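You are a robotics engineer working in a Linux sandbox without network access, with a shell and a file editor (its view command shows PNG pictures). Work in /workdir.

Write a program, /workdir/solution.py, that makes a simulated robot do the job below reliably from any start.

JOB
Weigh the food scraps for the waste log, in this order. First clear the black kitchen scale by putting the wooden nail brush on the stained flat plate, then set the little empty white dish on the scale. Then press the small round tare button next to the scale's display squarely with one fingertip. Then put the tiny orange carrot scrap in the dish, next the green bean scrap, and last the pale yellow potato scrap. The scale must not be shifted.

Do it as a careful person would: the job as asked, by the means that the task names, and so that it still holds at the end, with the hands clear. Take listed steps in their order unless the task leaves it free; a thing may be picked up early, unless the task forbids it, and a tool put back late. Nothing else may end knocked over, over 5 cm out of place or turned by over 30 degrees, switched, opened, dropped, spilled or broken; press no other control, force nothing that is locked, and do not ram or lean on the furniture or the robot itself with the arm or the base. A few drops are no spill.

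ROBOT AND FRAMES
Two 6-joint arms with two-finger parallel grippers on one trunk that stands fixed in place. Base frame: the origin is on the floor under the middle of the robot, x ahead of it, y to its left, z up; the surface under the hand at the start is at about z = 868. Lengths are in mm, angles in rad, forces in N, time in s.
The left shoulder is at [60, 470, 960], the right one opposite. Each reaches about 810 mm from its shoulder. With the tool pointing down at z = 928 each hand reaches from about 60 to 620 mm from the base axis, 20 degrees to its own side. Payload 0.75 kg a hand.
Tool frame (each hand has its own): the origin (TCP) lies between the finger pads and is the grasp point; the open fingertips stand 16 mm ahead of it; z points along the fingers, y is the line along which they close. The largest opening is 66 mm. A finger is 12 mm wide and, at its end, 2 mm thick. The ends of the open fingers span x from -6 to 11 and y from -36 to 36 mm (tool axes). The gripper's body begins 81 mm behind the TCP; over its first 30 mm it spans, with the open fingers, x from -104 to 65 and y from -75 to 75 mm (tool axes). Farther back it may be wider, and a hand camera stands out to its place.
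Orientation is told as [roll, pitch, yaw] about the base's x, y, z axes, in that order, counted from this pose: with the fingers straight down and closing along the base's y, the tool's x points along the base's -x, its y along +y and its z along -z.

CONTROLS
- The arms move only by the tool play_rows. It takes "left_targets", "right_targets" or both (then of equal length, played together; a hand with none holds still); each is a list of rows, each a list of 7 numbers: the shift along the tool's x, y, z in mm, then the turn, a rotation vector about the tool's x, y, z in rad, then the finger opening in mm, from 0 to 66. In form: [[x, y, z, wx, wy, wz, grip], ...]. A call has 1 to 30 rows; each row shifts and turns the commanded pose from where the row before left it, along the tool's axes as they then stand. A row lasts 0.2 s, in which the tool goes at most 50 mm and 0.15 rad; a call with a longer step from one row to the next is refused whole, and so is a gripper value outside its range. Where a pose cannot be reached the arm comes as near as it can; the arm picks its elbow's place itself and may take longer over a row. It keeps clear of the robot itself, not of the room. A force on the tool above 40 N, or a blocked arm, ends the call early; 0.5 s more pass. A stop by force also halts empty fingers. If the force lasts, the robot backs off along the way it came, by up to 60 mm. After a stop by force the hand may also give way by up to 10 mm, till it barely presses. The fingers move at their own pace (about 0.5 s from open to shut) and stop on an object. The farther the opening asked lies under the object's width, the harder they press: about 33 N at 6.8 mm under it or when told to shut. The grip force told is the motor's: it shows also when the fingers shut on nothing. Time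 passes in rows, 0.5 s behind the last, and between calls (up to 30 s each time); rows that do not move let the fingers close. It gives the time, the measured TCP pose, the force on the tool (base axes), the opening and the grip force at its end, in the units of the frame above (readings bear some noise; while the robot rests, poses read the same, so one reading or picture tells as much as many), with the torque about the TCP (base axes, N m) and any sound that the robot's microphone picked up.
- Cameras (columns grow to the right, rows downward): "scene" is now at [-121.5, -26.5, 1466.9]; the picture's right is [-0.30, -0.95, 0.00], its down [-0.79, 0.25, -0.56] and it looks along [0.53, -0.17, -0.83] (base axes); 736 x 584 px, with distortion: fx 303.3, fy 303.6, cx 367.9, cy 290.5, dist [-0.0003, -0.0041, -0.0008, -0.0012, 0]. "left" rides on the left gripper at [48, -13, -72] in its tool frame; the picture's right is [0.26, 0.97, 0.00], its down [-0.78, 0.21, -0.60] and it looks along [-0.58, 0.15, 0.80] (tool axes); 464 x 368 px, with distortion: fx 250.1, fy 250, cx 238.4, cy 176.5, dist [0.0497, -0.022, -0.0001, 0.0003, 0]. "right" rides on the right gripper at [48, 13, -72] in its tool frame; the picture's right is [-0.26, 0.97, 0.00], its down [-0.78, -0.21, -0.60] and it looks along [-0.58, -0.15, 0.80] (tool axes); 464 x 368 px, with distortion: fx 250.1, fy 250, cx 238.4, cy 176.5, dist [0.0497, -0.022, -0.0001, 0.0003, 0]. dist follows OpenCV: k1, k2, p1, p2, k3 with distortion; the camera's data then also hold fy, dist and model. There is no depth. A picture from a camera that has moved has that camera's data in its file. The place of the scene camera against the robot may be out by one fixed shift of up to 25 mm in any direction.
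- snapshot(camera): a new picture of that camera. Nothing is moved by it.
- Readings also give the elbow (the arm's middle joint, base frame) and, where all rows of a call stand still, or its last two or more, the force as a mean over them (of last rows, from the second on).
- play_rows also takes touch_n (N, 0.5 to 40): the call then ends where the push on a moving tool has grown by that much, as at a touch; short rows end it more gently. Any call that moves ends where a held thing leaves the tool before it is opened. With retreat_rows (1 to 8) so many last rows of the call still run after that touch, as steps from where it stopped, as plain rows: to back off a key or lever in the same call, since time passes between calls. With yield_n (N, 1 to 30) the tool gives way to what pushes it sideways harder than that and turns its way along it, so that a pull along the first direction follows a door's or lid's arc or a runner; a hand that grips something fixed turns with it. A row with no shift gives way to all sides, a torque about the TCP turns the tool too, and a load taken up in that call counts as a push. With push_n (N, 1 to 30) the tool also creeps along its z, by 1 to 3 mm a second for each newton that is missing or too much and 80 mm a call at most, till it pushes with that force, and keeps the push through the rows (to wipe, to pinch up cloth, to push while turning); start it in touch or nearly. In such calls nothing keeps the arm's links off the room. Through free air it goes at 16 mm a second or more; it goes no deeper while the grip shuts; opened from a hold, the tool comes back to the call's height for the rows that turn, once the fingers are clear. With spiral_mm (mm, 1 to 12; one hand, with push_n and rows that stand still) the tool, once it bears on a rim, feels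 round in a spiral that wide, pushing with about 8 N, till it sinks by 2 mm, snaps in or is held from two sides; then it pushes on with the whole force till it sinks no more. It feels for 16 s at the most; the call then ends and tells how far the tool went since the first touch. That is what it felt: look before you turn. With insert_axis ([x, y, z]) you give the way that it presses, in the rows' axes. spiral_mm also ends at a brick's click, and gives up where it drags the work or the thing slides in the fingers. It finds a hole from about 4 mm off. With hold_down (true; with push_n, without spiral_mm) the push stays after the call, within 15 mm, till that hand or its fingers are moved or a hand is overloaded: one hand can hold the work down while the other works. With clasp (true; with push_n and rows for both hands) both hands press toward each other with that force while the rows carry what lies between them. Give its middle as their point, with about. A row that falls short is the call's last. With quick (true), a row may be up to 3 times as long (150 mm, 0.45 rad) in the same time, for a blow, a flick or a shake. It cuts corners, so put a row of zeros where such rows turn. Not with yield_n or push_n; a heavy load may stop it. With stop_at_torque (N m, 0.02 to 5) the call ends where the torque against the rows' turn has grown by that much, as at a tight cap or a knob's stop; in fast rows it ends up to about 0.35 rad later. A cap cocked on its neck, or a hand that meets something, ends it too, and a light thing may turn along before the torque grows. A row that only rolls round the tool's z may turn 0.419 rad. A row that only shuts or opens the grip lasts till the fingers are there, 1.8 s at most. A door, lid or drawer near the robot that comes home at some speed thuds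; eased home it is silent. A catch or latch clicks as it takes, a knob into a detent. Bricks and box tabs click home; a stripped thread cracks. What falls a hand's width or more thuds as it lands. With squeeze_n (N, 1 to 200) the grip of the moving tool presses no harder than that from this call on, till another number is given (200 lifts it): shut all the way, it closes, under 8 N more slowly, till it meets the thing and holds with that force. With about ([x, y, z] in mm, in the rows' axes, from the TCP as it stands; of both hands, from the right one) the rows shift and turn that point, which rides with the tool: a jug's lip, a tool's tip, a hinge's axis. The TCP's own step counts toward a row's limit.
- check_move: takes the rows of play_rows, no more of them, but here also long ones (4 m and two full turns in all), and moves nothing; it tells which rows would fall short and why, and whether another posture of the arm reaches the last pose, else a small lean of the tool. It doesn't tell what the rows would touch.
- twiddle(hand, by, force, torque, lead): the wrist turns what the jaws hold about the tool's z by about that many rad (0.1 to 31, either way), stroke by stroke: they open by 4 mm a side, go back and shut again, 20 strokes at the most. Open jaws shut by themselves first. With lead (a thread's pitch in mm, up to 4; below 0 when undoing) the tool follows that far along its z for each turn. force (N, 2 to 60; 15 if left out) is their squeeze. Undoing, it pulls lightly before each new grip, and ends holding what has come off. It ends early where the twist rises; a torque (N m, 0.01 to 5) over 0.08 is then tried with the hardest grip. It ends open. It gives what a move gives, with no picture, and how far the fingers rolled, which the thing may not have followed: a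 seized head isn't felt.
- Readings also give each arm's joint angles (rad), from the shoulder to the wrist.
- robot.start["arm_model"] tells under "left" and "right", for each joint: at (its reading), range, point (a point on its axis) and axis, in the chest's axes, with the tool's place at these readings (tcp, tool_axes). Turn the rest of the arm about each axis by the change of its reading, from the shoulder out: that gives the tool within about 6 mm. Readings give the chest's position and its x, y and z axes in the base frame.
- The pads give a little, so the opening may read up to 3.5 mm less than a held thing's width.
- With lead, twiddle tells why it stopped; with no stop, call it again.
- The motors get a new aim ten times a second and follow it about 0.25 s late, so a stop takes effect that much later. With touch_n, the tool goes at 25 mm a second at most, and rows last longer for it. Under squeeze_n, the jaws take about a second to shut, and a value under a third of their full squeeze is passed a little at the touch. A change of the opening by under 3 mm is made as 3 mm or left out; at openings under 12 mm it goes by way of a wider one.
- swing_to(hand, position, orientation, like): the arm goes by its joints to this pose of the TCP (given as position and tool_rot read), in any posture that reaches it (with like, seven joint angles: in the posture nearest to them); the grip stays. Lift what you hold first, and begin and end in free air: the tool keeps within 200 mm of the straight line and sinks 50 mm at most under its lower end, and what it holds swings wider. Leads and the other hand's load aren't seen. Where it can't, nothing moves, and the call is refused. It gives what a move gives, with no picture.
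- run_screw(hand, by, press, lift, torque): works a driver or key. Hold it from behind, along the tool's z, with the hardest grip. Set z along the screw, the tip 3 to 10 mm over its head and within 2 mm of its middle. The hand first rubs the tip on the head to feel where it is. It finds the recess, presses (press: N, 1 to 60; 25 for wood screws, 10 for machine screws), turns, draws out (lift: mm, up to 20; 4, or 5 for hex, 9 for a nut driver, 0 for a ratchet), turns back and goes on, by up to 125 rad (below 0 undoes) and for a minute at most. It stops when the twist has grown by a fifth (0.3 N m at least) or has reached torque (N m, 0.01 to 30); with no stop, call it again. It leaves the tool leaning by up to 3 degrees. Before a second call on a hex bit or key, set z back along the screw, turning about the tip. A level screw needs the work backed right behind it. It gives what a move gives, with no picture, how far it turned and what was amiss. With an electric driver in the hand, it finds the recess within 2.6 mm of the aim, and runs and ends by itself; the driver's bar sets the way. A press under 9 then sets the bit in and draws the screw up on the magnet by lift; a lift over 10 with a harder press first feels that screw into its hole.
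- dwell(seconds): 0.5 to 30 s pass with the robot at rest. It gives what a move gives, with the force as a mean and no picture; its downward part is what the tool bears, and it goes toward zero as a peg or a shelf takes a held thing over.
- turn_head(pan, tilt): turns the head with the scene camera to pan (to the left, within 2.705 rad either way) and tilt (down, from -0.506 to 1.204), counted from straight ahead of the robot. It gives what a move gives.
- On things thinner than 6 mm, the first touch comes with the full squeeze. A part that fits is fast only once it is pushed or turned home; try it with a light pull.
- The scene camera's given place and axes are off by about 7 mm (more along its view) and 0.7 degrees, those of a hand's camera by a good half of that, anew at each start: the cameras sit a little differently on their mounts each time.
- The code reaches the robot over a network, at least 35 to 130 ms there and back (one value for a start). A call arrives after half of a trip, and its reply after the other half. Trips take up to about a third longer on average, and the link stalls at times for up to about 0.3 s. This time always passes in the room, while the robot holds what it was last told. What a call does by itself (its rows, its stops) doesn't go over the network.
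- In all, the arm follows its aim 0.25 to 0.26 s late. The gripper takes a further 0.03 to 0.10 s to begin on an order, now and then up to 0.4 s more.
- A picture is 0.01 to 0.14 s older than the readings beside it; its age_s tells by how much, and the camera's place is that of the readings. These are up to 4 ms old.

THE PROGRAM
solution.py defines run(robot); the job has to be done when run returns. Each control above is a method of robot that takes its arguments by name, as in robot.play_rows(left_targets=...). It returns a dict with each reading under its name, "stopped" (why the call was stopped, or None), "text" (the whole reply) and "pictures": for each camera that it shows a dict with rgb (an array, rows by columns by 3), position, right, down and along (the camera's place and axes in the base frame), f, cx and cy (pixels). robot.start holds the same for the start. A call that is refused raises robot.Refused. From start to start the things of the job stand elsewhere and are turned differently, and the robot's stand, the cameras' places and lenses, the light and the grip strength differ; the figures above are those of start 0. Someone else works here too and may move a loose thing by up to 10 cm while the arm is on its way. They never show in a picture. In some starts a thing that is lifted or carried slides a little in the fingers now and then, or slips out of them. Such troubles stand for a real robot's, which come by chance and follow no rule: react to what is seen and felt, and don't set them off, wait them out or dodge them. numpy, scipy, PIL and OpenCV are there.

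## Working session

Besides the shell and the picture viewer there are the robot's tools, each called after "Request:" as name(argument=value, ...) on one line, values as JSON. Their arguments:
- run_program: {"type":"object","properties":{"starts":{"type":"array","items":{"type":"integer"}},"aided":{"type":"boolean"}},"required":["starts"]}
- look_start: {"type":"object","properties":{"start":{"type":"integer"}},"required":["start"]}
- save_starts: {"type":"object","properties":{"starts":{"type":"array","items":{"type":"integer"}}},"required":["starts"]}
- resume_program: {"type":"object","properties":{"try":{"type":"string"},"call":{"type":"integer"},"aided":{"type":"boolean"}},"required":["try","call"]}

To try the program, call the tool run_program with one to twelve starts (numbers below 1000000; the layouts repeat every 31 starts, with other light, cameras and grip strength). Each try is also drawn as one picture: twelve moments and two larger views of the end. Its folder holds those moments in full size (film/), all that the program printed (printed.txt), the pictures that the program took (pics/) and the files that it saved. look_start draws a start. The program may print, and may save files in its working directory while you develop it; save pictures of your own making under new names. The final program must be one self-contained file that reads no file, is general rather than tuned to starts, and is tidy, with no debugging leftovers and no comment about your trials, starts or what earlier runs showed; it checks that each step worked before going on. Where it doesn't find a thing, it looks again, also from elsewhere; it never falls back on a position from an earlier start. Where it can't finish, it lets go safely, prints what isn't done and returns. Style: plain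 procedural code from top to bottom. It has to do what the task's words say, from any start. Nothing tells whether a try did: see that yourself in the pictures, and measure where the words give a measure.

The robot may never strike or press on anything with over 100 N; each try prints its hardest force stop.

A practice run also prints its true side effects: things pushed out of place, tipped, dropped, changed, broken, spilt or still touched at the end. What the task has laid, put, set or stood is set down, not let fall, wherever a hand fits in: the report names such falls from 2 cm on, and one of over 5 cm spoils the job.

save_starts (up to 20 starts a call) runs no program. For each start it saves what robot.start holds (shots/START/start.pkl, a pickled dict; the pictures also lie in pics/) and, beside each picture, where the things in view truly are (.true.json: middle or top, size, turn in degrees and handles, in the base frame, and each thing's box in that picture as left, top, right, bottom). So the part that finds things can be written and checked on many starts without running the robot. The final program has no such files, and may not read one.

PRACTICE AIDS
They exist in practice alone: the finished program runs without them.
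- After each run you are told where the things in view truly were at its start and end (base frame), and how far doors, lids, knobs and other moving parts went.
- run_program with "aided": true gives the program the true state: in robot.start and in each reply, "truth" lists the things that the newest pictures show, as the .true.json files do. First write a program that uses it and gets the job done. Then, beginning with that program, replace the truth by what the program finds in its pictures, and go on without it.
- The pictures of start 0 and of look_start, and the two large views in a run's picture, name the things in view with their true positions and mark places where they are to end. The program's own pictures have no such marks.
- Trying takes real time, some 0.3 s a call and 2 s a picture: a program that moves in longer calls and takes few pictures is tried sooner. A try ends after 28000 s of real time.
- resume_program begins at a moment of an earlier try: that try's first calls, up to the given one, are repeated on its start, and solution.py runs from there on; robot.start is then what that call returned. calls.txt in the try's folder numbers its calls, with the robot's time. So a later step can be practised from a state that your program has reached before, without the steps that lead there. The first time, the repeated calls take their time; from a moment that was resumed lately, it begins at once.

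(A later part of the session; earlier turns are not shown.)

```bash
cd /workdir && cat src/c_arms.py src/d_job.py
```

```text
# ---------------------------------------------------------------- the arms

JOINTS = [0, 1, 3, 4, 5, 6]
# Friction leaves each joint this far behind its command, by the way that it last turned.
# When the shoulder lifts, it lags the more the farther out the arm's weight hangs (rad per mm).
LAG_RISING = np.array([1.5, 8.5, 7.5, 2.5, 1.5, 2.0]) / 1000
LAG_FALLING = -np.array([2.5, 0.0, 7.0, 2.5, 4.5, 2.5]) / 1000
LAG_LIFTING = -np.array([0.0, 0.06, 0.0, 0.0, 0.0, 0.0]) / 1000
WRIST_BEHIND, WRIST_REACH = 200.0, 582.0
TRAVEL_Z = COUNTER_Z + 110


def tool_axes(yaw, slant=(0.0, 0.0)):
    """Fingers down, turned by yaw, then slanted so that they point along the level vector slant."""
    return turn([slant[1], -slant[0], 0]) @ turn(yaw * UP) @ DOWN


def yaw_and_slant(axes):
    level = axes[:2, 2]
    size = np.linalg.norm(level)
    slant = level * np.arctan2(size, -axes[2, 2]) / max(size, 1e-9)
    return bearing(turn([-slant[1], slant[0], 0]) @ -axes[:, 0]), slant


def read_pose(reply, hand):
    return (np.array(reply[hand + "_position"], float),
            Rotation.from_euler("xyz", reply[hand + "_tool_rot"]).as_matrix() @ DOWN)


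def make_arm(robot, hand):
    """An arm's state. Its pose and aim are as the motors read; lean and shift lead to the map."""
    model = robot.start["arm_model"][hand]
    chest = np.array(robot.start["chest position"], float)
    position, axes = read_pose(robot.start, hand)
    camera, camera_axes = camera_pose(robot.start["pictures"][hand])
    mount = (axes.T @ (camera - position), axes.T @ camera_axes)
    arm = SimpleNamespace(robot=robot, hand=hand, model=model, chest=chest, shoulder=chest + model["point"][1],
                          aim=(position, axes), opening=OPEN, told_mount=mount, mount=mount,
                          lean=np.zeros(3), shift=np.zeros(3), free_trailing=0.0)
    take_readings(arm, robot.start)
    return arm


def take_readings(arm, reply):
    arm.pose = read_pose(reply, arm.hand)
    arm.joints = np.array(reply[arm.hand + "_joint angles"], float)[JOINTS]
    arm.width = reply[arm.hand + "_grip_width"]
    arm.push = reply[arm.hand + "_contact_force"][2]


def outward(arm, place):
    """The direction from the arm's shoulder to a place on the map."""
    return bearing(np.asarray(place)[:2] - arm.shift[:2] - arm.shoulder[:2])


def lean_at(arm, position):
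    """The tool's lean against its reading; it turns with the arm about the shoulder."""
    return turn(turn(outward(arm, position) * UP) @ arm.lean)


def to_map(arm, position, axes):
    return position + arm.shift, lean_at(arm, position + arm.shift) @ axes


def to_readings(arm, position, axes):
    return position - arm.shift, lean_at(arm, position).T @ axes


def tool_pose(arm):
    return to_map(arm, *arm.pose)


def spare_reach(arm, position, axes):
    """How much farther the wrist could go from the shoulder at this pose; below 0 it is out of reach."""
    position, axes = to_readings(arm, position, axes)
    return WRIST_REACH - np.linalg.norm(position - WRIST_BEHIND * axes[:, 2] - arm.shoulder)


def within_reach(arm, position, axes):
    """The pose's position, drawn in toward the shoulder as far as the arm needs."""
    position = np.array(position, float)
    for _ in range(80):
        if spare_reach(arm, position, axes) >= 0:
            break
        position[:2] -= 5 * heading(outward(arm, position))
    return position


def pose_of_joints(arm, joints):
    """The tool's pose at these joint angles, and its Jacobian."""
    rotation, offset, hinges = np.eye(3), arm.chest, []
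    for index, angle in zip(JOINTS, joints):
        axis, point = np.array(arm.model["axis"][index]), np.array(arm.model["point"][index])
        hinges.append((rotation @ axis, rotation @ point + offset))
        step = turn(axis / np.linalg.norm(axis) * (angle - arm.model["at"][index]))
        rotation, offset = rotation @ step, offset + rotation @ (point - step @ point)
    position = rotation @ arm.model["tcp"] + offset
    jacobian = np.array([np.r_[np.cross(axis, position - point), axis] for axis, point in hinges]).T
    return position, rotation @ Rotation.from_matrix(np.transpose(arm.model["tool_axes"])).as_matrix(), jacobian


def joints_of_pose(arm, position, axes, joints):
    weights = np.array([1, 1, 1, 300, 300, 300])
    for _ in range(30):
        here, here_axes, jacobian = pose_of_joints(arm, joints)
        miss = weights * np.r_[position - here, turn_vector(axes @ here_axes.T)]
        if np.abs(miss).max() < 0.02:
            break
        jacobian = weights[:, None] * jacobian
        step = np.linalg.solve(jacobian.T @ jacobian + 25 * np.eye(6), jacobian.T @ miss)
        joints = joints + step / max(1, np.abs(step).max() / 0.3)
    return joints


def pose_between(arm, start, end, share):
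    """Blends two poses by way of an arc about the shoulder, along which each joint turns one way."""
    ends = []
    for position, axes in (start, end):
        way, (yaw, slant) = bearing(position - arm.shoulder), yaw_and_slant(axes)
        ends.append(np.r_[way, distance(position, arm.shoulder), position[2], wrap(yaw - way), spin(slant, -way)])
    way, radius, z, roll, *slant = ends[0] + share * (ends[1] - ends[0])
    return at_height(arm.shoulder[:2] + radius * heading(way), z), tool_axes(way + roll, spin(slant, way))


def commands_to(arm, goal, pace):
    """Commanded poses that ease the tool to the goal, each joint's lag allowed for all along the way."""
    marks = [pose_between(arm, arm.pose, goal, share) for share in np.linspace(0, 1, 5)]
    length = sum(np.linalg.norm(b[0] - a[0]) for a, b in zip(marks, marks[1:]))
    sweep = sum(np.linalg.norm(turn_vector(b[1] @ a[1].T)) for a, b in zip(marks, marks[1:]))
    count = int(1.6 * max(length / pace, sweep / 0.11)) + 2
    joints = resting = joints_of_pose(arm, *arm.pose, arm.joints)
    lag = felt = joints_of_pose(arm, *arm.aim, joints) - joints
    commands = []
    for share in (1 - np.cos(np.linspace(0, np.pi, count + 1)[1:])) / 2:
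        position, axes = pose_between(arm, arm.pose, goal, share)
        joints = joints_of_pose(arm, position, axes, joints)
        rising, falling = LAG_RISING, LAG_FALLING + LAG_LIFTING * distance(position - 120 * axes[:, 2], arm.shoulder)
        if length + 200 * sweep < 90:
            known = np.clip(felt, 1.7 * falling - 0.004, 1.7 * rising + 0.004)
            rising = np.where(known > 0.3 * rising, known, rising)
            falling = np.where(known < 0.7 * falling, known, falling)
        turning = np.abs(joints - resting) > 0.002
        lag = np.where(turning, np.where(joints > resting, rising, falling), np.clip(lag, falling, rising))
        resting = np.where(turning, joints, resting)
        (here, here_axes, _), (ahead, ahead_axes, _) = pose_of_joints(arm, joints), pose_of_joints(arm, joints + lag)
        commands.append((position + ahead - here, ahead_axes @ here_axes.T @ axes))
    return commands + commands[-1:]


def play(arm, poses, **options):
    """Plays rows through the commanded poses; tells whether the arm got to the last one."""
    steps, (last, last_axes) = [], arm.aim
    for position, axes in poses:
        shift, twist = position - last, turn_vector(last_axes.T @ axes)
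        parts = int(max(np.linalg.norm(shift) / 49, np.linalg.norm(twist) / 0.147)) + 1
        for _ in range(parts):
            row = np.r_[last_axes.T @ shift / parts, twist / parts, arm.opening].tolist()
            last, last_axes = last + shift / parts, last_axes @ turn(twist / parts)
            steps.append((row, (last, last_axes)))
    for first in range(0, len(steps), 30):
        rows, aims = zip(*steps[first:first + 30])
        reply = arm.robot.play_rows(**{arm.hand + "_targets": list(rows)}, **options)
        fell_short = "short by" in reply["text"]
        if reply["stopped"]:
            arm.aim = read_pose(reply, arm.hand)
        else:
            arm.aim = commands_to(arm, read_pose(reply, arm.hand), 40.0)[-1] if fell_short else aims[-1]
        take_readings(arm, reply)
        log('play', arm.hand, len(rows), arm.aim[0], arm.pose[0] - arm.aim[0], reply[arm.hand + '_contact_force'], arm.width, reply['stopped'] or '', level=0 if reply['stopped'] or 'short' in reply['text'] or 'sound' in reply['text'] or 'heard' in reply['text'] else 2, extra=reply['text'])  #DBG
        record(arm, rows, reply)  #DBG
        if reply["stopped"] or fell_short:
            return False
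    return True


def move(arm, position, axes, pace=40.0):
    """Eases the tool to a pose on the map, at most pace mm a row; tells whether it got through."""
    goal = to_readings(arm, position, axes)
    for _ in range(3):
        if not play(arm, commands_to(arm, goal, pace)):
            return False
        if distance(arm.pose[0], goal[0]) < 5:
            break
    log('moved', arm.hand, _sys._getframe(1).f_code.co_name, position, 'err', arm.pose[0] - goal[0], np.degrees(turn_vector(arm.pose[1] @ goal[1].T)), 'tries', _ + 1, level=1)  #DBG
    return True


def rise(arm, z, pace=25.0):
    """Lifts the TCP to at least this height; the soft arm may need a second go."""
    for _ in range(3):
        position, axes = tool_pose(arm)
        if position[2] > z - 4:
            break
        if not move(arm, within_reach(arm, at_height(position, z), axes), axes, pace):
            return False
    return True


def travel(arm, position, axes):
    """Takes the empty hand up, across and down to a pose."""
    if distance(tool_pose(arm)[0], position) > 40:
        above = within_reach(arm, at_height(position, TRAVEL_Z), axes)
        if not rise(arm, TRAVEL_Z, 40.0) or (position[2] < TRAVEL_Z and not move(arm, above, axes)):
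            return False
    return move(arm, position, axes)


def park(arm):
    """Takes the hand out of the scene camera's way, beside its shoulder."""
    home = arm.shoulder + [200, 0.1 * arm.shoulder[1], 160] + arm.shift
    for lift in (40, 80, 120):
        if np.linalg.norm(tool_pose(arm)[0] - home) < 30:
            return
        rise(arm, TRAVEL_Z + lift, 40.0)
        move(arm, home, tool_axes(0.0))


def set_jaws(arm, opening, squeeze=200.0):
    if opening != arm.opening:
        arm.opening = opening
        play(arm, [arm.aim] * 3, squeeze_n=squeeze)


def holds(arm):
    return arm.opening == 0 and arm.width > 0.7


def feel_down(arm, highest, lowest, step=1.5):
    """Sinks in small steps till the tool meets something, as expected between two heights of the TCP.

    Friction also stalls the arm for a moment, so above the highest only a clear push counts as a touch.
    """
    heights, free_push, arm.free_trailing = [arm.pose[0][2]], np.inf, 0.0
    while tool_pose(arm)[0][2] > lowest:
        if not play(arm, [(arm.aim[0] - step * UP, arm.aim[1])]):
            return True
        heights.append(arm.pose[0][2])
        trailing = arm.pose[0][2] - arm.aim[0][2]
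        if heights[-2] - heights[-1] > 0.8 * step:
            free_push, arm.free_trailing = arm.push, trailing
        slack = 6 if free_push < np.inf else 12
        stalled = trailing > slack and len(heights) > 3 and heights[-4] - heights[-1] < 0.6 * step
        pushing = trailing > 6 and arm.push > free_push + 8
        if trailing > 19 or pushing or (stalled and tool_pose(arm)[0][2] < highest):
            log('touch', arm.hand, 'at %.1f in' % tool_pose(arm)[0][2], highest, lowest, 'steps', -np.diff(heights)[-8:], 'trail', trailing, 'push', arm.push, free_push)  #DBG
            return True
    log('no touch', arm.hand, tool_pose(arm)[0][2], 'steps', -np.diff(heights)[-8:])  #DBG
    return False


def ease_off(arm):
    """Takes back the part of the command that presses on what the tool has met, but not so far that it lifts."""
    play(arm, [(at_height(arm.aim[0], arm.pose[0][2] - max(arm.free_trailing - 3, 1)), arm.aim[1])])


def carry(arm, position, axes, pace):
    """Lifts the load to a pose's height and takes it across; tells whether it got there, still held."""
    for higher in (0, 20):
        goal = within_reach(arm, position + higher * UP, axes)
        arrived = rise(arm, goal[2], 12.0) and holds(arm) and move(arm, goal, axes, pace)
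        if arrived or not holds(arm):
            return holds(arm)
    return False


def set_down(arm, rest_z, leeway):
    """Lowers the load till it bears on something, which is expected with the TCP at rest_z."""
    position, axes = tool_pose(arm)
    if position[2] > rest_z + 18:
        move(arm, at_height(position, rest_z + 14), axes, 8.0)
    if holds(arm) and feel_down(arm, rest_z + 9, rest_z - leeway):
        ease_off(arm)


def let_go(arm, opening, back):
    """Opens the jaws and draws the fingers straight back."""
    set_jaws(arm, opening)
    position, axes = tool_pose(arm)
    move(arm, position - back * axes[:, 2] + 8 * UP, axes, 15.0)


def hand_view(arm):
    """A new picture from the hand's camera, placed on the map."""
    picture = arm.robot.snapshot(camera=arm.hand)["pictures"][arm.hand]
    camera, camera_axes = camera_pose(picture)
    axes = camera_axes @ arm.told_mount[1].T
    position, axes = to_map(arm, camera - axes @ arm.told_mount[0], axes)
    view = make_view(picture, position + axes @ arm.mount[0], axes @ arm.mount[1], position)
    hide_fingers(view, arm.mount, arm.width)
    keep(view, arm.hand)  #DBG
    return view


# ---------------------------------------------------------------- the map of the counter

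def on_scale(job, offset):
    return job.scale.place + spin(offset, job.scale.yaw)


def beyond_scale(job, places):
    """How far outside the scale's outline places lie; below 0 they are over it."""
    local = spin(np.asarray(places)[..., :2] - job.scale.place, -job.scale.yaw)
    return (np.abs(local) - [SCALE_LENGTH / 2, SCALE_WIDTH / 2]).max(axis=-1)


def foot_at(job, place):
    """The height of what a thing at this place would rest on."""
    if beyond_scale(job, place) < 1:
        return SCALE_TOP
    if job.plate is not None and distance(place, job.plate.place) < PLATE_RADIUS:
        return COUNTER_Z + PLATE_FLOOR
    return COUNTER_Z


def scene_view(job):
    picture = job.robot.snapshot(camera="scene")["pictures"]["scene"]
    keep(corrected(make_view(picture, *camera_pose(picture)), np.zeros(3), job.scene_shift), 'scene')  #DBG
    return corrected(make_view(picture, *camera_pose(picture)), np.zeros(3), job.scene_shift)


def map_scale(job):
    """Finds the scale, whose known size also corrects the scene camera's height."""
    for pan, tilt in ((0.0, 0.9), (0.3, 0.8), (-0.3, 0.8), (0.0, 1.1)):
        job.robot.turn_head(pan=pan, tilt=tilt)
        view = scene_view(job)
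        first = find_outline(view, SCALE, COUNTER_Z, WORK_MIDDLE, WORK_SPAN,
                             np.radians(np.arange(-60, 61, 3)), height_doubt=20.0)
        if first is not None:
            second = fit_outline(corrected(view, np.zeros(3), first.shift), SCALE, COUNTER_Z,
                                 first.place, first.yaw, 0.003, 20.0, (3, 2, 2))
< truncated lines 331-453 >
...an_doubt=0.004)
    if dish is not None and beyond_scale(job, dish.place) < 0:
        return dish
    return find_outline(view, DISH, COUNTER_Z, WORK_MIDDLE, WORK_SPAN, lean_doubt=0.004)


def spot_brush(job, view, middle=WORK_MIDDLE, span=WORK_SPAN):
    return find_brush(view, lambda place: foot_at(job, place), middle, span)


def spot_scraps(job, view, middle=WORK_MIDDLE, span=WORK_SPAN):
    """The scraps in a view, leaving out the plate with its stains."""
    def foot_behind(pixel):
        if distance(on_plane(view, pixel, job.dish.foot + DISH_HEIGHT), job.dish.place) < DISH_RADIUS - 3:
            return job.dish.foot + DISH_FLOOR
        return foot_at(job, on_plane(view, pixel, SCALE_TOP + SCRAP_MIDDLE))

    return [scrap for scrap in find_scraps(view, foot_behind, middle, span)
            if distance(scrap.place, job.plate.place) > PLATE_RADIUS]


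def spot_scrap(job, view, kind, middle=WORK_MIDDLE, span=WORK_SPAN, mistaken=()):
    """The scrap of this kind, leaving out the places where something else was mistaken for it."""
    return next((scrap for scrap in spot_scraps(job, view, middle, span)
                 if scrap.kind == kind and all(distance(scrap.place, place) > 8 for place in mistaken)), None)


# ---------------------------------------------------------------- room for the hand

def pinch_pose(place, z, yaw, slant):
    """The tool's pose that has this place between the very tips, their lowest point at z."""
    axes = tool_axes(yaw, slant * heading(yaw))
    position = at_height(place - (axes @ (TIP + [np.clip(15 * slant, -4.8, 6.3), 0, 0]))[:2], z)
    return position - (TIP_ENDS @ axes[2]).min() * UP, axes


def hand_points(opening):
    """Points on the fingers, the camera and the underside of the gripper's body, in tool axes."""
    points = []
    for back in np.arange(0, 81, 8.0):
        taper = min(back, 55)
        inner, outer = 0.1 * taper, 2.5 + 0.5 * taper
        front, rear = 9 + (0.2 * back if back < 36 else 19), -2 - 0.36 * taper
        for side in (-1, 1):
            points += [[x, side * (opening / 2 + y), TIP[2] - back]
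                       for x in (rear, (rear + front) / 2, front) for y in (inner, (inner + outer) / 2, outer)]
    points += [[x, y, -62] for x in (36, 65) for y in (-25, 0, 25)]
    points += [[x, y, -81] for x in (-40, 0, 40) for y in np.linspace(-75, 75, 7)]
    points += [[x, y, -90] for x in (-104, -70) for y in (-25, 0, 25)]
    return np.array(points)


def clearance(job, position, axes, points, posts=(), scale=True):
    """The gap between points of the hand at a pose and the scale, the timer and posts (place, radius, top)."""
    points = position + points @ axes.T
    posts = list(posts) + ([] if job.timer is None else [(job.timer, TIMER_RADIUS, COUNTER_Z + TIMER_HEIGHT)])
    beside = [(distance(points, place) - radius, top) for place, radius, top in posts]
    if scale:
        beside.append((beyond_scale(job, points), SCALE_TOP))
    return min((np.maximum(gap, points[:, 2] - top).min() for gap, top in beside), default=100.0)


def plate_post(job):
    return job.plate.place, PLATE_RADIUS, COUNTER_Z + PLATE_HEIGHT


def dish_post(job):
    return job.dish.place, DISH_RADIUS, job.dish.foot + DISH_HEIGHT


# ---------------------------------------------------------------- the brush goes on the plate

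def brush_grip(brush, yaw, slant, off_middle):
    """The tool's pose on the brush's back, slanted along its length so as to reach the far plate."""
    place = brush.place - off_middle * heading(yaw)
    return at_height(place, brush.foot + BRUSH_HEIGHT - 3), tool_axes(yaw, slant * heading(yaw))


def brush_on_plate(arm, plate, short):
    yaw = outward(arm, plate.place)
    return SimpleNamespace(place=plate.place - short * heading(yaw), yaw=yaw, foot=COUNTER_Z + PLATE_FLOOR)


def plan_brush(job, brush):
    """The arm and the least slant with which both the brush and the plate are in reach."""
    for slant, off_middle, short in ([(angle, 4, 0) for angle in np.radians([15, 20, 25, 30, 35])]
                                     + [(np.radians(40), 8 + 2 * k, 3 * k) for k in range(6)]
                                     + [(np.radians(44), 20, 15 + 5 * k) for k in range(5)]):
        plans = []
        for arm in job.arms:
            way = outward(arm, brush.place)
            yaw = way + wrap(brush.yaw - way, np.pi)
            goal = brush_on_plate(arm, job.plate, short)
            poses = brush_grip(brush, yaw, slant, off_middle), brush_grip(goal, goal.yaw, slant, off_middle)
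            spare = min(spare_reach(arm, position + 30 * UP, axes) for position, axes in poses)
            plans.append(SimpleNamespace(arm=arm, yaw=yaw, slant=slant, off_middle=off_middle, spare=spare))
        plan = max(plans, key=lambda plan: plan.spare)
        if plan.spare > 0:
            return plan
    raise Trouble("the brush or the plate is out of reach")


def take_brush(job, plan, brush):
    """Closes in on the brush by sight and grips its back; tells whether it is held."""
    arm = plan.arm
    set_jaws(arm, OPEN)
    position, axes = brush_grip(brush, plan.yaw, plan.slant, plan.off_middle)
    if not travel(arm, position - 85 * axes[:, 2], axes):
        return False
    for back, span in ((45, 55), (0, 25)):
        seen = spot_brush(job, hand_view(arm), brush.place, 60)
        log('brush seen', seen and (err('nail brush', seen.place), np.degrees(seen.yaw), seen.foot, seen.overlap))  #DBG
        if seen is None or distance(seen.place, brush.place) > span or abs(wrap(seen.yaw - plan.yaw, np.pi)) > 0.35:
            return False
        brush = seen
        position, axes = brush_grip(brush, plan.yaw + wrap(brush.yaw - plan.yaw, np.pi), plan.slant, plan.off_middle)
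        if not move(arm, position - back * axes[:, 2], axes, 15.0):
            return False
    hand_view(arm)  #DBG
    set_jaws(arm, 0.0, 25.0)
    log('brush grip', arm.width, tool_pose(arm)[0] - position)  #DBG
    plan.grip_height = tool_pose(arm)[0][2] - brush.foot
    return BRUSH_WIDTH - 8 < arm.width < BRUSH_WIDTH + 6


def put_brush(job, plan):
    """Carries the brush over the plate, following the plate if it has been moved, and sets it down."""
    arm = plan.arm
    for _ in range(3):
        goal = brush_on_plate(arm, job.plate, 0)
        position, axes = brush_grip(goal, goal.yaw, plan.slant, plan.off_middle)
        if not carry(arm, at_height(position, SCALE_TOP + 26 + plan.grip_height), axes, 20.0):
            break
        plate = spot_plate(scene_view(job))
        log('plate again', plate and (plate.place - job.plate.place, plate.share, plate.quality))  #DBG
        if plate is None or distance(plate.place, job.plate.place) < 15:
            break
        job.plate = plate
    hand_view(arm)  #DBG
    if holds(arm):
        set_down(arm, foot_at(job, tool_pose(arm)[0][:2]) + plan.grip_height, 25)
    hand_view(arm)  #DBG


def clear_scale(job):
    for attempt in itertools.count():
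        job.plate = search(job, spot_plate, "plate")
        brush = search(job, lambda view: spot_brush(job, view), "brush")
        log('plate', err('used plate', job.plate.place), 'brush', err('nail brush', brush.place), 'apart', distance(brush.place, job.plate.place))  #DBG
        if distance(brush.place, job.plate.place) < 55:
            return
        if attempt == ATTEMPTS:
            raise Trouble("the brush does not get onto the plate")
        plan = plan_brush(job, brush)
        log('brush plan', plan.arm.hand, np.degrees([plan.yaw, plan.slant]), plan.off_middle, plan.spare)  #DBG
        make_room(job, plan.arm)
        if take_brush(job, plan, brush):
            put_brush(job, plan)
        let_go(plan.arm, OPEN, 60.0)


# ---------------------------------------------------------------- the dish goes on the scale

DISH_WALL_SLANT = np.radians(27)
DISH_JAWS = 34.0
CENTRED, ON_PAN = 20.0, 66.0


def dish_grip(place, foot, way, hand_side):
    """The tool's pose astride the dish's wall, pointing down the wall and along the direction way."""
    axes = tool_axes(way + hand_side * np.pi / 2, DISH_WALL_SLANT * heading(way))
    rim = at_height(place - (DISH_RADIUS - 1.5) * heading(way), foot + DISH_HEIGHT)
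    return rim - axes @ [TIP[0], 0, 2], axes


def plan_dish(job, dish):
    """The arm, and the side of the rim, with the most reach and room to spare."""
    pan = on_scale(job, PAN_PLACE)
    plans = []
    for arm in job.arms:
        side = np.sign(arm.shoulder[1])
        position, axes = dish_grip(pan, SCALE_TOP, outward(arm, pan), side)
        spare = spare_reach(arm, position + 20 * UP, axes)
        for swing in np.radians([0, 20, -20, 40, -40, 60, -60]):
            way = outward(arm, dish.place) + swing
            position, axes = dish_grip(dish.place, dish.foot, way, side)
            room = clearance(job, position, axes, hand_points(DISH_JAWS), [plate_post(job)])
            reach = min(spare, spare_reach(arm, position + 45 * UP, axes))
            plans.append(SimpleNamespace(arm=arm, way=way, side=side, reach=reach,
                                         merit=min(reach, 30) + 3 * min(room, 12) - 5 * abs(swing) + 0.02 * reach))
    plan = max(plans, key=lambda plan: plan.merit)
    if plan.reach < -20:
        raise Trouble("the dish or the scale is out of reach")
    return plan


def sight_dish(plan, dish, looks, pace, **doubts):
    """The dish as seen from the first of these places that shows it, each counted from the grip on its wall."""
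    position, axes = dish_grip(dish.place, dish.foot, plan.way, plan.side)
    for along, inward, back in looks:
        if not move(plan.arm, position + axes @ [along, -plan.side * inward, -back], axes, pace):
            break
        seen = find_outline(hand_view(plan.arm), DISH, dish.foot, dish.place, 50, **doubts)
        log('dish seen' if back > 80 else 'dish still', seen and (err('tablet dish', seen.place) if back > 80 else seen.place - dish.place, seen.share))  #DBG
        if seen is not None:
            return seen
    return None


def take_dish(plan, dish):
    """Closes in on the dish by sight and grips its wall; tells whether it is held."""
    arm = plan.arm
    set_jaws(arm, DISH_JAWS)
    rise(arm, TRAVEL_Z, 40.0)
    seen = sight_dish(plan, dish, ((48, 32, 110), (70, 55, 145), (25, 0, 110)), 40.0, lean_doubt=0.03, height_doubt=6.0)
    if seen is None or distance(seen.place, dish.place) > 48:
        return False
    dish = seen
    adopt(arm, dish)
    seen = sight_dish(plan, dish, ((0, 0, 40), (25, 8, 55)), 12.0, lean_doubt=0.008, share=0.17)
    if seen is None or distance(seen.place, dish.place) > 11:
        return False
    position, axes = dish_grip(dish.place, dish.foot, plan.way, plan.side)
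    if not move(arm, position - 5 * axes[:, 2], axes, 12.0) or feel_down(arm, position[2], position[2] + 1):
        return False
    hand_view(arm)  #DBG
    set_jaws(arm, 0.0)
    log('dish grip', arm.width, (tool_pose(arm)[0] - position) @ axes)  #DBG
    plan.hold = (tool_pose(arm)[0] - at_height(dish.place, dish.foot), axes)
    return holds(arm) and arm.width < 14


def put_dish(job, plan):
    """Carries the dish to the pan and sets it down.

    A dish that tips in the jaws changes their width. It would ram the scale's side, so it is set down short of it.
    """
    arm, (offset, axes), width = plan.arm, plan.hold, plan.arm.width

    def dish_place(pose):
        return (pose[0] - pose[1] @ axes.T @ offset)[:2]

    pan = on_scale(job, PAN_PLACE)
    swing = turn(wrap(outward(arm, pan) - plan.way) * UP)
    end = at_height(pan, SCALE_TOP + 32) + swing @ offset, swing @ axes
    start = at_height(tool_pose(arm)[0], end[0][2]), axes
    path = [pose_between(arm, start, end, share) for share in np.linspace(0.1, 1, 28)]
    short = [pose for pose in path if beyond_scale(job, dish_place(pose)) > DISH_RADIUS]
    rise(arm, end[0][2], 12.0)
    for pose in short[-1:] + [end]:
        log('dish width', arm.width - width, dish_place(tool_pose(arm)))  #DBG
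        if abs(arm.width - width) > 1.8 or not carry(arm, *pose, 18.0):
            break
    hand_view(arm); scene_view(job); log('dish carried', TRUE['now'].get('tablet dish'))  #DBG
    if holds(arm):
        set_down(arm, foot_at(job, dish_place(tool_pose(arm))) + offset[2], 3)
    hand_view(arm); log('dish set', TRUE['now'].get('tablet dish'))  #DBG


def set_dish(job):
    """Sees to it that the dish stands on the scale's pan; tells whether it had to act."""
    for attempt in itertools.count():
        job.dish = search(job, lambda view: spot_dish(job, view), "dish", job.dish and job.dish.place)
        log('dish', err('tablet dish', job.dish.place), job.dish.foot, 'off pan', distance(job.dish.place, on_scale(job, PAN_PLACE)))  #DBG
        if distance(job.dish.place, on_scale(job, PAN_PLACE)) < ON_PAN:
            return attempt > 0
        if attempt == ATTEMPTS:
            raise Trouble("the dish does not get onto the scale")
        plan = plan_dish(job, job.dish)
        log('dish plan', plan.arm.hand, np.degrees(plan.way), plan.reach)  #DBG
        make_room(job, plan.arm)
        if attempt % 3 == 2:
            register(job, plan.arm)
        if take_dish(plan, job.dish):
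            put_dish(job, plan)
        let_go(plan.arm, 22.0, 50.0)


def slide_dish(job, way, shift):
    """Pushes the dish over the scale with the two open fingertips."""
    plans = []
    for arm in job.arms:
        yaw = outward(arm, job.dish.place) + wrap(way - outward(arm, job.dish.place), np.pi)
        for slant in np.radians([20, 32]):
            places = (job.dish.place + (along + 2 - DISH_RADIUS) * heading(way) for along in (-18, shift))
            start, end = (pinch_pose(place, SCALE_TOP + 15, yaw, slant) for place in places)
            reach = min(spare_reach(arm, *start), spare_reach(arm, *end))
            merit = min(reach, 30) + 0.01 * reach - 20 * slant
            plans.append(SimpleNamespace(arm=arm, start=start, end=end, merit=merit))
    plan = max(plans, key=lambda plan: plan.merit)
    log('uncover', plan.arm.hand, np.degrees(way), shift, plan.merit)  #DBG
    arm, (position, axes) = plan.arm, plan.start
    make_room(job, arm)
    felt_height = arm.shift[2]
    register(job, arm)
    arm.shift[2] = felt_height
    if travel(arm, position + 35 * UP, axes) and move(arm, position, axes, 10.0):
        hand_view(plan.arm)  #DBG
        move(arm, *plan.end, 5.0)
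        hand_view(plan.arm)  #DBG
    move(arm, position + 8 * UP, axes, 10.0)


def centre_dish(job):
    """Sets the dish on the pan, and slides it to the middle if it stands away from there."""
    for attempt in itertools.count():
        set_dish(job)
        back = on_scale(job, PAN_PLACE) - job.dish.place
        if np.linalg.norm(back) < CENTRED:
            return
        if attempt == ATTEMPTS:
            raise Trouble("the dish does not stay in the middle of the scale")
        slide_dish(job, bearing(back), np.linalg.norm(back) - 5)
```

```bash
cd /workdir && cat src/e_rest.py; cat build.py; cat /tmp/q.py; cat src/z_debug.py
```

```text
# ---------------------------------------------------------------- the tare button

def fingertip_pose(place, yaw, height):
    """The upright tool's pose that has its left fingertip, the jaws open, so far over the button."""
    axes = tool_axes(yaw)
    return at_height(place, BUTTON_TOP + height) - axes @ (TIP + [0, OPEN / 2 + 1, 0]), axes


def reads_zero(job, arm):
    """Whether the display shows a single digit, as against the dish's three; None if it is not legible."""
    middle = on_scale(job, DISPLAY_PLACE)
    for height, back, turned in ((85, 5, 0.0), (110, 25, 0.5), (110, -15, -0.5), (130, 0, 1.0)):
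        width = text_width(look_from(arm, middle, height, back, job.scale.yaw + turned), middle, job.scale.yaw)
        log('text', width)  #DBG
        if width is not None:
            return width < 0.58 * DISPLAY_SIZE[1]
    return None


def press_button(job, arm, yaw, firmness):
    """Steers one fingertip over the button by sight, then presses it straight down."""
    place = on_scale(job, BUTTON_PLACE)
    if not travel(arm, *fingertip_pose(place, yaw, 65)):
        return False
    for height in (30, 11):
        place = find_button(hand_view(arm), place, job.scale.yaw)
        log('button', place is not None and err('kitchen scale tare button', place))  #DBG
        if place is None or not move(arm, *fingertip_pose(place, yaw, height), 12.0):
            return False
    touch = fingertip_pose(place, yaw, 0)[0]
    log('button off', tool_pose(arm)[0] - touch)  #DBG
    met = distance(tool_pose(arm)[0], touch) < 4 and feel_down(arm, touch[2] + 6, touch[2] - 14)
    if met:
        play(arm, [(arm.aim[0] - firmness * UP, arm.aim[1])] * 2)
    log('pressed', tool_pose(arm)[0] - touch, arm.push)  #DBG
    hand_view(arm); log('button now', TRUE['now'].get('kitchen scale tare button', {}).get('now'))  #DBG
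    move(arm, *fingertip_pose(place, yaw, 45), 10.0)
    return met


def tare(job):
    """Presses the button till the display shows zero with the dish found still in its place."""
    firmness = 2.0
    for turned in (0.0, 0.0, -0.4, 0.3, -0.8, 0.0, -0.4):
        arm = nearest_arm(job, on_scale(job, BUTTON_PLACE))
        make_room(job, arm)
        set_jaws(arm, OPEN)
        pressed = press_button(job, arm, job.scale.yaw + turned, firmness)
        zero = pressed and reads_zero(job, arm)
        if set_dish(job):
            centre_dish(job)
            continue
        if zero:
            return
        firmness += 2.5 if pressed else 0.0
        register(job, arm)
    raise Trouble("the display does not show zero")


# ---------------------------------------------------------------- the scraps go in the dish

SCRAP_JAWS, RELEASE_JAWS, SCRAP_SQUEEZE = 28.0, 22.0, 4.0
SPOT_BEARINGS = {"carrot": np.pi / 3, "bean": -np.pi / 3, "potato": np.pi}


def plan_pinch(job, arm, scrap, others, failed):
    """The best way for this arm to pinch the scrap: upright, in reach, in sight, clear, and unlike the failed ways.

    An oval shoots out of jaws that meet it askew, so they close squarely on its sides, or else on its ends.
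    """
    posts = [plate_post(job), dish_post(job),
             *((other.place, SCRAP_RADIUS, other.foot + 3 * SCRAP_MIDDLE) for other in others)]
    sight_line = np.linspace(TIP + [12, 0, -8], arm.mount[0] + [8, 0, 0], 10)
    points = np.vstack([hand_points(SCRAP_JAWS), sight_line])
    way, margin = outward(arm, scrap.place), 4 + len(failed) // 2 % 3
    plans = []
    for quarter in range(4):
        for askew in np.radians([0, 8, -8, 18, -18, 30, -30, 45]):
            roll = wrap(scrap.yaw + quarter * np.pi / 2 + askew - way)
            for slant in np.radians([0, 10, 20, 28, 35, 42, -10, -20, -28, -35] if abs(roll) < 2.1 else []):
                position, axes = pinch_pose(scrap.place, scrap.foot, way + roll, slant)
                reach = spare_reach(arm, position + 45 * UP, axes)
                room = clearance(job, position, axes, points, posts, scale=scrap.foot < SCALE_TOP)
                repeats = sum(abs(wrap(way + roll - old.yaw)) < 0.45 and abs(slant - old.slant) < 0.2 for old in failed)
                merit = (min(reach, 0) * 5 + min(reach, 40) * 0.1 + min(room, margin) * 8 + min(room, 12) - 5 * repeats
                         - 55 * abs(askew) - 6 * (quarter % 2) - 25 * abs(slant) - 30 * slant ** 2 - 1.5 * abs(roll))
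                plans.append(SimpleNamespace(yaw=way + roll, slant=slant, reach=reach, room=room, merit=merit))
    return max(plans, key=lambda plan: plan.merit)


def plan_release(job, arm, kind):
    """The scrap's own spot in the dish, counted from the dish's middle, and the tool's best slant there."""
    wall = [(job.dish.place + (DISH_RADIUS - 8) * heading(angle), 8.0, job.dish.foot + DISH_HEIGHT)
            for angle in np.linspace(0, 2 * np.pi, 28, endpoint=False)]
    spot = 16 * heading(outward(nearest_arm(job, job.dish.place), job.dish.place) + SPOT_BEARINGS[kind])
    yaw = outward(arm, job.dish.place)
    plans = []
    for slant in np.radians([0, 10, 20, 28, 35, 40, 45]):
        position, axes = pinch_pose(job.dish.place + spot, job.dish.foot + DISH_FLOOR, yaw, slant)
        reach = spare_reach(arm, position + 35 * UP, axes)
        room = clearance(job, position, axes, hand_points(RELEASE_JAWS), wall, scale=False)
        merit = min(reach, 0) * 5 + min(reach, 40) * 0.1 + min(room, 4) * 6 + min(room, 12) - 20 * slant
        plans.append(SimpleNamespace(spot=spot, yaw=yaw, slant=slant, reach=reach, room=room, merit=merit))
    return max(plans, key=lambda plan: plan.merit)


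def in_dish(job, scrap):
    """Whether the scrap lies in the dish; from the side, one under the rim would look the same."""
    inside = DISH_RADIUS - (10 if scrap.foot > SCALE_TOP else 25)
    return scrap.steeply_seen and distance(scrap.place, job.dish.place) < inside


def plan_scrap(job, scrap, arms, others, failed):
    plans = [SimpleNamespace(arm=arm, kind=scrap.kind, pinch=plan_pinch(job, arm, scrap, others, failed),
                             release=plan_release(job, arm, scrap.kind), drift=np.zeros(2)) for arm in arms]
    plan = max(plans, key=lambda plan: plan.pinch.merit + plan.release.merit)
    if min(plan.pinch.reach, plan.release.reach) < -25:
        raise Trouble(f"the {scrap.kind} scrap is out of reach")
    return plan


def tips_height(arm):
    position, axes = tool_pose(arm)
    return position[2] + (TIP_ENDS @ axes[2]).min()


def straddle_scrap(job, plan, scrap):
    """Closes in on the scrap by sight and feels for the top it lies on; returns the scrap as then seen.

    How far the soft arm drifts aside on the way down is kept in the plan, so a next try aims off by it.
    """
    arm, yaw, slant = plan.arm, plan.pinch.yaw, plan.pinch.slant
    position, axes = pinch_pose(scrap.place, scrap.foot, yaw, slant)
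    if not travel(arm, position + 13 * UP - 62 * axes[:, 2], axes):
        return None
    for back in (20, 0):
        view = hand_view(arm)
        seen = spot_scrap(job, view, plan.kind, scrap.place, 32)
        log('scrap seen', back, seen and (err(plan.kind + ' scrap', seen.place), seen.size, seen.hue, seen.strength))  #DBG
        if seen is None or (back and abs(wrap(seen.yaw - scrap.yaw, np.pi)) > 0.5):
            return None
        position, axes = pinch_pose(seen.place - plan.drift, seen.foot, yaw, slant)
        if not move(arm, position + 13 * UP - back * axes[:, 2], axes, 12.0):
            return None
    if not feel_down(arm, position[2] + 8, position[2] - 14):
        return None
    height_fix = (seen.foot - tips_height(arm)) * UP
    log('z fix', height_fix[2], arm.shift[2])  #DBG
    ease_off(arm)
    if height_fix[2] < -11:
        return None
    arm.shift = arm.shift + height_fix
    plan.drift = np.clip((tool_pose(arm)[0] - position)[:2], -4, 4)
    return spot_scrap(job, corrected(view, np.zeros(3), height_fix), plan.kind, seen.place, 32)


def take_scrap(job, plan, scrap):
    """Pinches the scrap gently once it lies between the fingertips; tells whether it is held.

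    A slanted view is only as true as the height is known, so in a tight place the tips first land short.
    """
    arm, yaw, slant = plan.arm, plan.pinch.yaw, plan.pinch.slant
    if plan.pinch.room < 12 and slant > 0.3:
        plan.drift = 30 * slant * heading(yaw)
    set_jaws(arm, SCRAP_JAWS)
    for leeway in (2.2, 2.2, 2.4, 2.8, 3.2):
        scrap = straddle_scrap(job, plan, scrap)
        close_up = scrap and spot_scrap(job, hand_view(arm), plan.kind, scrap.place, 25)
        if close_up is None:
            return False
        along, across = (spin((pinch_pose(seen.place, seen.foot, yaw, slant)[0] - tool_pose(arm)[0])[:2], -yaw)
                         for seen in (scrap, close_up))
        log('off', along, across, close_up.size)  #DBG
        if abs(along[0]) < leeway and abs(across[1]) < 1.6 * leeway:
            set_jaws(arm, 0.0, SCRAP_SQUEEZE)
            log('pinch', arm.width); hand_view(arm)  #DBG
            return 4 < arm.width < 20
        rise(arm, tool_pose(arm)[0][2] + 16, 12.0)
    return False


def leave_edge(job, arm):
    """Takes a scrap in from the counter's front edge, low and as far as there is room; tells if it is still held."""
    position, axes = tool_pose(arm)
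    points, far_enough = hand_points(SCRAP_JAWS), job.dish.place[0] + 10
    stops = []
    for way in np.radians([0, 20, -20, 40, -40]):
        stop, step = position + 20 * UP, at_height(8 * heading(way), 0)
        while stop[0] < far_enough and clearance(job, stop + step, axes, points, [dish_post(job)]) > 15:
            stop = stop + step
        stops.append(stop)
    stop = max(stops, key=lambda stop: min(stop[0], far_enough) - 0.3 * distance(stop, position))
    log('leave edge', position, stop, far_enough)  #DBG
    return distance(stop, position) < 25 or carry(arm, stop, axes, 20.0)


def way_to_dish(job, plan):
    """Poses that take the scrap low over the dish's rim, after a higher stretch if the timer is in the way."""
    arm, release = plan.arm, plan.release
    z = job.dish.foot + DISH_HEIGHT + 15
    position, axes = tool_pose(arm)
    start = position + (z - tips_height(arm)) * UP, axes
    end = pinch_pose(job.dish.place + release.spot, z, release.yaw, release.slant)
    path = [pose_between(arm, start, end, share) for share in np.linspace(0, 1, 21)]
    tight = [k for k, pose in enumerate(path[:-1]) if clearance(job, *pose, hand_points(SCRAP_JAWS)) < 15]
    if not tight:
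        return [end]
    position, axes = path[tight[-1] + 1]
    return [(position + 14 * UP, axes), (position, axes), end]


def dish_below(job, arm):
    """The dish as seen from close over it, where a small error in height changes its size a lot."""
    view = hand_view(arm)
    fits = [find_outline(view, DISH, job.dish.foot + higher, job.dish.place, 30, lean_doubt=0.012,
                         height_doubt=6.0, share=0.15) for higher in (-10, -5, 0, 5)]
    return max(filter(None, fits), key=lambda fit: fit.share * fit.quality, default=None)


def put_scrap(job, plan):
    """Carries the scrap over the dish, checks by sight where the dish is, and sets the scrap down in it."""
    arm, release = plan.arm, plan.release
    taken_at, taken_axes = tool_pose(arm)
    log('way', [p[0] for p in way_to_dish(job, plan)])  #DBG
    if leave_edge(job, arm) and all(carry(arm, *pose, 25.0) for pose in way_to_dish(job, plan)):
        dish = dish_below(job, arm) or spot_dish(job, scene_view(job))
        log('dish under', dish and (dish.place - job.dish.place, dish.share, dish.foot - dish.shift[2]))  #DBG
        if dish is not None and distance(dish.place, job.dish.place) < 25:
            position, axes = pinch_pose(dish.place + release.spot, job.dish.foot + DISH_FLOOR,
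                                        release.yaw, release.slant)
            if move(arm, position + 12 * UP, axes, 8.0):
                set_down(arm, position[2], 10)
                log('release at', tool_pose(arm)[0] - position, arm.width, 'spot', release.spot); hand_view(arm)  #DBG
                return
    if holds(arm) and carry(arm, taken_at + (TIMER_HEIGHT + 14) * UP, taken_axes, 25.0):
        set_down(arm, taken_at[2], 10)


def uncover(job, scrap):
    """Slides the dish off a scrap that has fallen under its rim, if so; tells whether it did."""
    way = bearing(job.dish.place - scrap.place)
    off_middle = (job.dish.place - on_scale(job, PAN_PLACE)) @ heading(way)
    shift = min(DISH_RADIUS + 26 - distance(job.dish.place, scrap.place), ON_PAN - 14 - off_middle)
    if shift < 8:
        return False
    slide_dish(job, way, shift)
    return True


def scraps_around(job, arm, place):
    """The scraps near a place as the hand's camera shows them; close by the scale, it is sighted with them."""
    if beyond_scale(job, place) > 30:
        return spot_scraps(job, look_from(arm, place, 125, 0), place, 120)
    yaw = outward(arm, place) + np.clip(wrap(bearing(job.dish.place - place) - outward(arm, place)), -1.6, 1.6)
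    view = look_from(arm, place, 160, 0, yaw)
    fit = fit_scale(job, view, 0.015, 2.0)
    log('tie', fit and (fit.share, fit.shift, np.degrees(fit.lean)))  #DBG
    if fit is not None:
        pixel = project(view, at_height(place, SCALE_TOP))
        view = corrected(view, fit.lean, fit.shift)
        arm.shift = arm.shift + at_height(on_plane(view, pixel, SCALE_TOP) - place, 0)
    return spot_scraps(job, view, place, 120)


def missing_from_dish(job, arm, kinds):
    """Those of these scraps that the hand's camera does not show in the dish, from either of two places."""
    make_room(job, arm)
    for height, back, turned in ((150, 28, 0.5), (120, 20, 1.0)):
        view = look_from(arm, job.dish.place, height, back, turned * outward(arm, job.dish.place))
        inside = [scrap.kind for scrap in spot_scraps(job, view, job.dish.place, DISH_RADIUS) if in_dish(job, scrap)]
        log('in dish', inside)  #DBG
        kinds = [kind for kind in kinds if kind not in inside]
        if not kinds:
            break
    return kinds


def weigh_scrap(job, kind):
    """Gets one scrap into the dish. Glare can falsify colours from afar, so only a close look settles its kind."""
    scrap, failed, mistaken = None, [], []
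    for _ in range(14):
        set_dish(job)
        scrap = search(job, lambda view: spot_scrap(job, view, kind, mistaken=mistaken), kind + " scrap",
                       scrap and scrap.place)
        log('scraps', kind, err(kind + ' scrap', scrap.place), scrap.strength, np.degrees(scrap.yaw))  #DBG
        if in_dish(job, scrap):
            if not missing_from_dish(job, nearest_arm(job, job.dish.place), [kind]):
                break
            mistaken.append(scrap.place)
            continue
        if uncover(job, scrap):
            continue
        arm = plan_scrap(job, scrap, job.arms, [], failed).arm
        make_room(job, arm)
        nearby = scraps_around(job, arm, scrap.place)
        log('nearby', [(s.kind, err(s.kind + ' scrap', s.place), round(float(np.degrees(s.yaw)))) for s in nearby])  #DBG
        if all(seen.kind != kind for seen in nearby) and any(distance(seen.place, scrap.place) < 20 for seen in nearby):
            mistaken.append(scrap.place)
            continue
        scrap = next((seen for seen in nearby if seen.kind == kind), scrap)
        plan = plan_scrap(job, scrap, [arm], [seen for seen in nearby if seen is not scrap], failed)
        log('scrap plan', plan.arm.hand, np.degrees([plan.pinch.yaw, scrap.yaw, plan.pinch.slant, plan.release.slant]), 'reach', plan.pinch.reach, plan.release.reach, 'room', plan.pinch.room, plan.release.room)  #DBG
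        taken = take_scrap(job, plan, scrap)
        if taken:
            put_scrap(job, plan)
        failed = [] if taken else failed + [plan.pinch]
        set_jaws(arm, RELEASE_JAWS if taken else SCRAP_JAWS)
        rise(arm, TRAVEL_Z, 12.0)
        if taken and not missing_from_dish(job, arm, [kind]):
            break
    else:
        raise Trouble(f"the {kind} scrap does not get into the dish")
    centre_dish(job)


# ---------------------------------------------------------------- the whole job

def get_ready(job):
    for arm in job.arms:
        park(arm)
    map_scale(job)
    for arm in job.arms:
        calibrate_camera(job, arm)
        register(job, arm)
        park(arm)


def check_all(job):
    """Goes over the result once more and mends what no longer holds."""
    clear_scale(job)
    for kind in missing_from_dish(job, nearest_arm(job, job.dish.place), list(SCRAP_HUES)):
        weigh_scrap(job, kind)


def withdraw(arm):
    """Sets down whatever the hand still holds, and takes it clear."""
    try:
        if holds(arm):
            if feel_down(arm, SCALE_TOP + 60, COUNTER_Z, 2.5):
                ease_off(arm)
            let_go(arm, min(arm.width + 16, OPEN), 50.0)
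        park(arm)
    except arm.robot.Refused as refusal:
        print(f"The {arm.hand} arm could not be withdrawn: {refusal}")


def run(robot):
    job = SimpleNamespace(robot=robot, arms=[make_arm(robot, hand) for hand in ("left", "right")],
                          scene_shift=np.zeros(3), scale=None, plate=None, dish=None, timer=None)
    undone = ["brush on the plate", "dish on the scale", "tare",
              *(kind + " scrap in the dish" for kind in SCRAP_HUES), "last check"]
    try:
        get_ready(job)
        clear_scale(job)
        undone.pop(0)
        centre_dish(job)
        undone.pop(0)
        tare(job)
        undone.pop(0)
        for kind in SCRAP_HUES:
            weigh_scrap(job, kind)
            undone.pop(0)
        check_all(job)
        print("Done: the brush is on the plate, the scale is tared and the three scraps are in the dish.")
    except (Trouble, robot.Refused) as problem:
        print(f"Stopped: {problem}. Not done: {', '.join(undone)}.")
    for arm in job.arms:
        withdraw(arm)
    scene_view(job); log('END', str({k: (v.get('centre'), v.get('tilt')) for k, v in TRUE['now'].items()}), level=1)  #DBG
import sys,glob
s=''.join(open(f).read() for f in sorted(glob.glob('src/[a-y]_*.py')))
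if 'final' in sys.argv: s=''.join(l for l in s.splitlines(True) if not l.rstrip().endswith('#DBG'))
else:
    s+=open('src/z_debug.py').read()
    for a in sys.argv[1:]: s+=open(f'src/zz_{a}.py').read()
compile(s,'solution.py','exec');open('solution.py','w').write(s)
import pickle,sys,cv2,numpy as np
sys.path.insert(0,'/workdir')
from final_v4 import *
np.set_printoptions(precision=1,suppress=True)
def V(k):
    v=SimpleNamespace(**k);v.rgb=v.rgb.astype(np.float32);v.free=v.free.astype(np.float32);v.gray=cv2.GaussianBlur(v.rgb.mean(axis=2),(0,0),0.7);return v
def draw(im,view,shape,foot,place,yaw,col):
    for p in project(view,at_height(place+spin(shape.points,yaw),foot+shape.height)): cv2.circle(im,tuple(np.round(p).astype(int)),1,col,-1)
T=[]
for run,idx in (('045_start2015',(0,1,4,5)),('045_start37',(0,1)),('045_start2044',(0,1))):
  K=[k for k in pickle.load(open(f'runs/{run}/kept.pkl','rb')) if k['fn']=='sight_dish']
  for i in idx:
    k=K[i];v=V(k);im=k['rgb'][...,::-1].copy()
    place=np.array(k['truth']['tablet dish']['centre'][:2])-k['offset'][:2]
    o=[]
    for p,y in outline_candidates(v,DISH,COUNTER_Z,place,50,(0.,),4):
        f=fit_outline(v,DISH,COUNTER_Z,p,y,0.03,6.,(8,6,4,3,2));o.append((f.share*f.quality,f,p))
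    print(run,i,[(str(p-place),str(f.place-place),'%.2f %.2f'%(f.share,f.quality)) for _,f,p in o])
    f=max(o,key=lambda x:x[0])[1]
    draw(im,f.view,DISH,COUNTER_Z,f.place,0,(0,160,0))
    T.append(im[:270])
cv2.imwrite('v/a.png',np.vstack([np.hstack(T[:4]),np.hstack(T[4:])]))


import pickle as _pickle, sys as _sys
np.set_printoptions(precision=1, suppress=True, linewidth=250)
TRUE = {'offset': np.zeros(3), 'now': {}, 'n': 0, 't': 0}
KEPT = []
def _fmt(a):
    if isinstance(a, (float, np.floating)): return '%.2f' % a
    if isinstance(a, tuple): return '(' + ' '.join(_fmt(x) for x in a) + ')'
    if isinstance(a, dict): return '%s tilt %s z %s' % (a.get('centre'), a.get('tilt'), a.get('foot_top_z'))
    return str(a)
def log(*a, level=0, extra=''):
    extra = ' '.join(l for l in extra.split('\n') if not l.startswith(('t:', 'left_', 'right_', 'chest', 'head pan', 'right joints', 'left joints', 'truth', 'stopped in', 'stops so')))
    with open('log.txt', 'a') as f: f.write('%d #%d %.0fs ' % (level, TRUE['n'], TRUE['t']) + ' '.join(_fmt(x) for x in a) + ' ' + extra + '\n')
def keep(view, cam):
    fn = _sys._getframe(2).f_code.co_name
    if fn == 'look_from': fn = _sys._getframe(3).f_code.co_name
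    d = {k: v for k, v in vars(view).items() if k != 'gray'}
    d.update(rgb=view.rgb.astype(np.uint8), free=view.free.astype(np.uint8), cam=cam, fn=fn, n=TRUE['n'], truth=dict(TRUE['now']), offset=TRUE['offset'].copy())
    KEPT.append(d); log('pic', len(KEPT) - 1, cam, fn, level=1)
REC = []
def record(arm, poses, reply):
    q = joints_of_pose(arm, *arm.pose, arm.joints)
    REC.append(dict(hand=arm.hand, n=TRUE['n'], rows=len(poses), q=q, cmd=joints_of_pose(arm, *arm.aim, q), read=arm.joints, pose=arm.pose, aim=arm.aim,
                    force=reply[arm.hand + '_contact_force'], stopped=reply['stopped'], fn=[_sys._getframe(k).f_code.co_name for k in (2, 3, 4)], width=arm.width, opening=arm.opening))
def anchor(job):
    if 'kitchen scale' in TRUE['now']: TRUE['offset'][:2] = np.array(TRUE['now']['kitchen scale']['centre'][:2]) - job.scale.place
def err(name, place):
    t = TRUE['now'].get(name)
    return place if t is None else 'e' + str(place + TRUE['offset'][:2] - t['centre'][:2])
class _Proxy:
    def __init__(s, robot): s._r = robot; s.start = robot.start; s.Refused = robot.Refused; s._see(robot.start)
    def _see(s, r):
        for t in r.get('truth', []): TRUE['now'][t['name']] = t
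        TRUE['t'] = r.get('t', TRUE['t'])
    def __getattr__(s, name):
        def call(**kw):
            r = getattr(s._r, name)(**kw); TRUE['n'] += 1; s._see(r); return r
        return call
_run = run
def run(robot):
    try: _run(_Proxy(robot))
    except Exception:
        import traceback; log('CRASH', traceback.format_exc()); print(traceback.format_exc()[-200:])
    finally: _pickle.dump(KEPT, open('kept.pkl', 'wb')); _pickle.dump(REC, open('rec.pkl', 'wb'))
```

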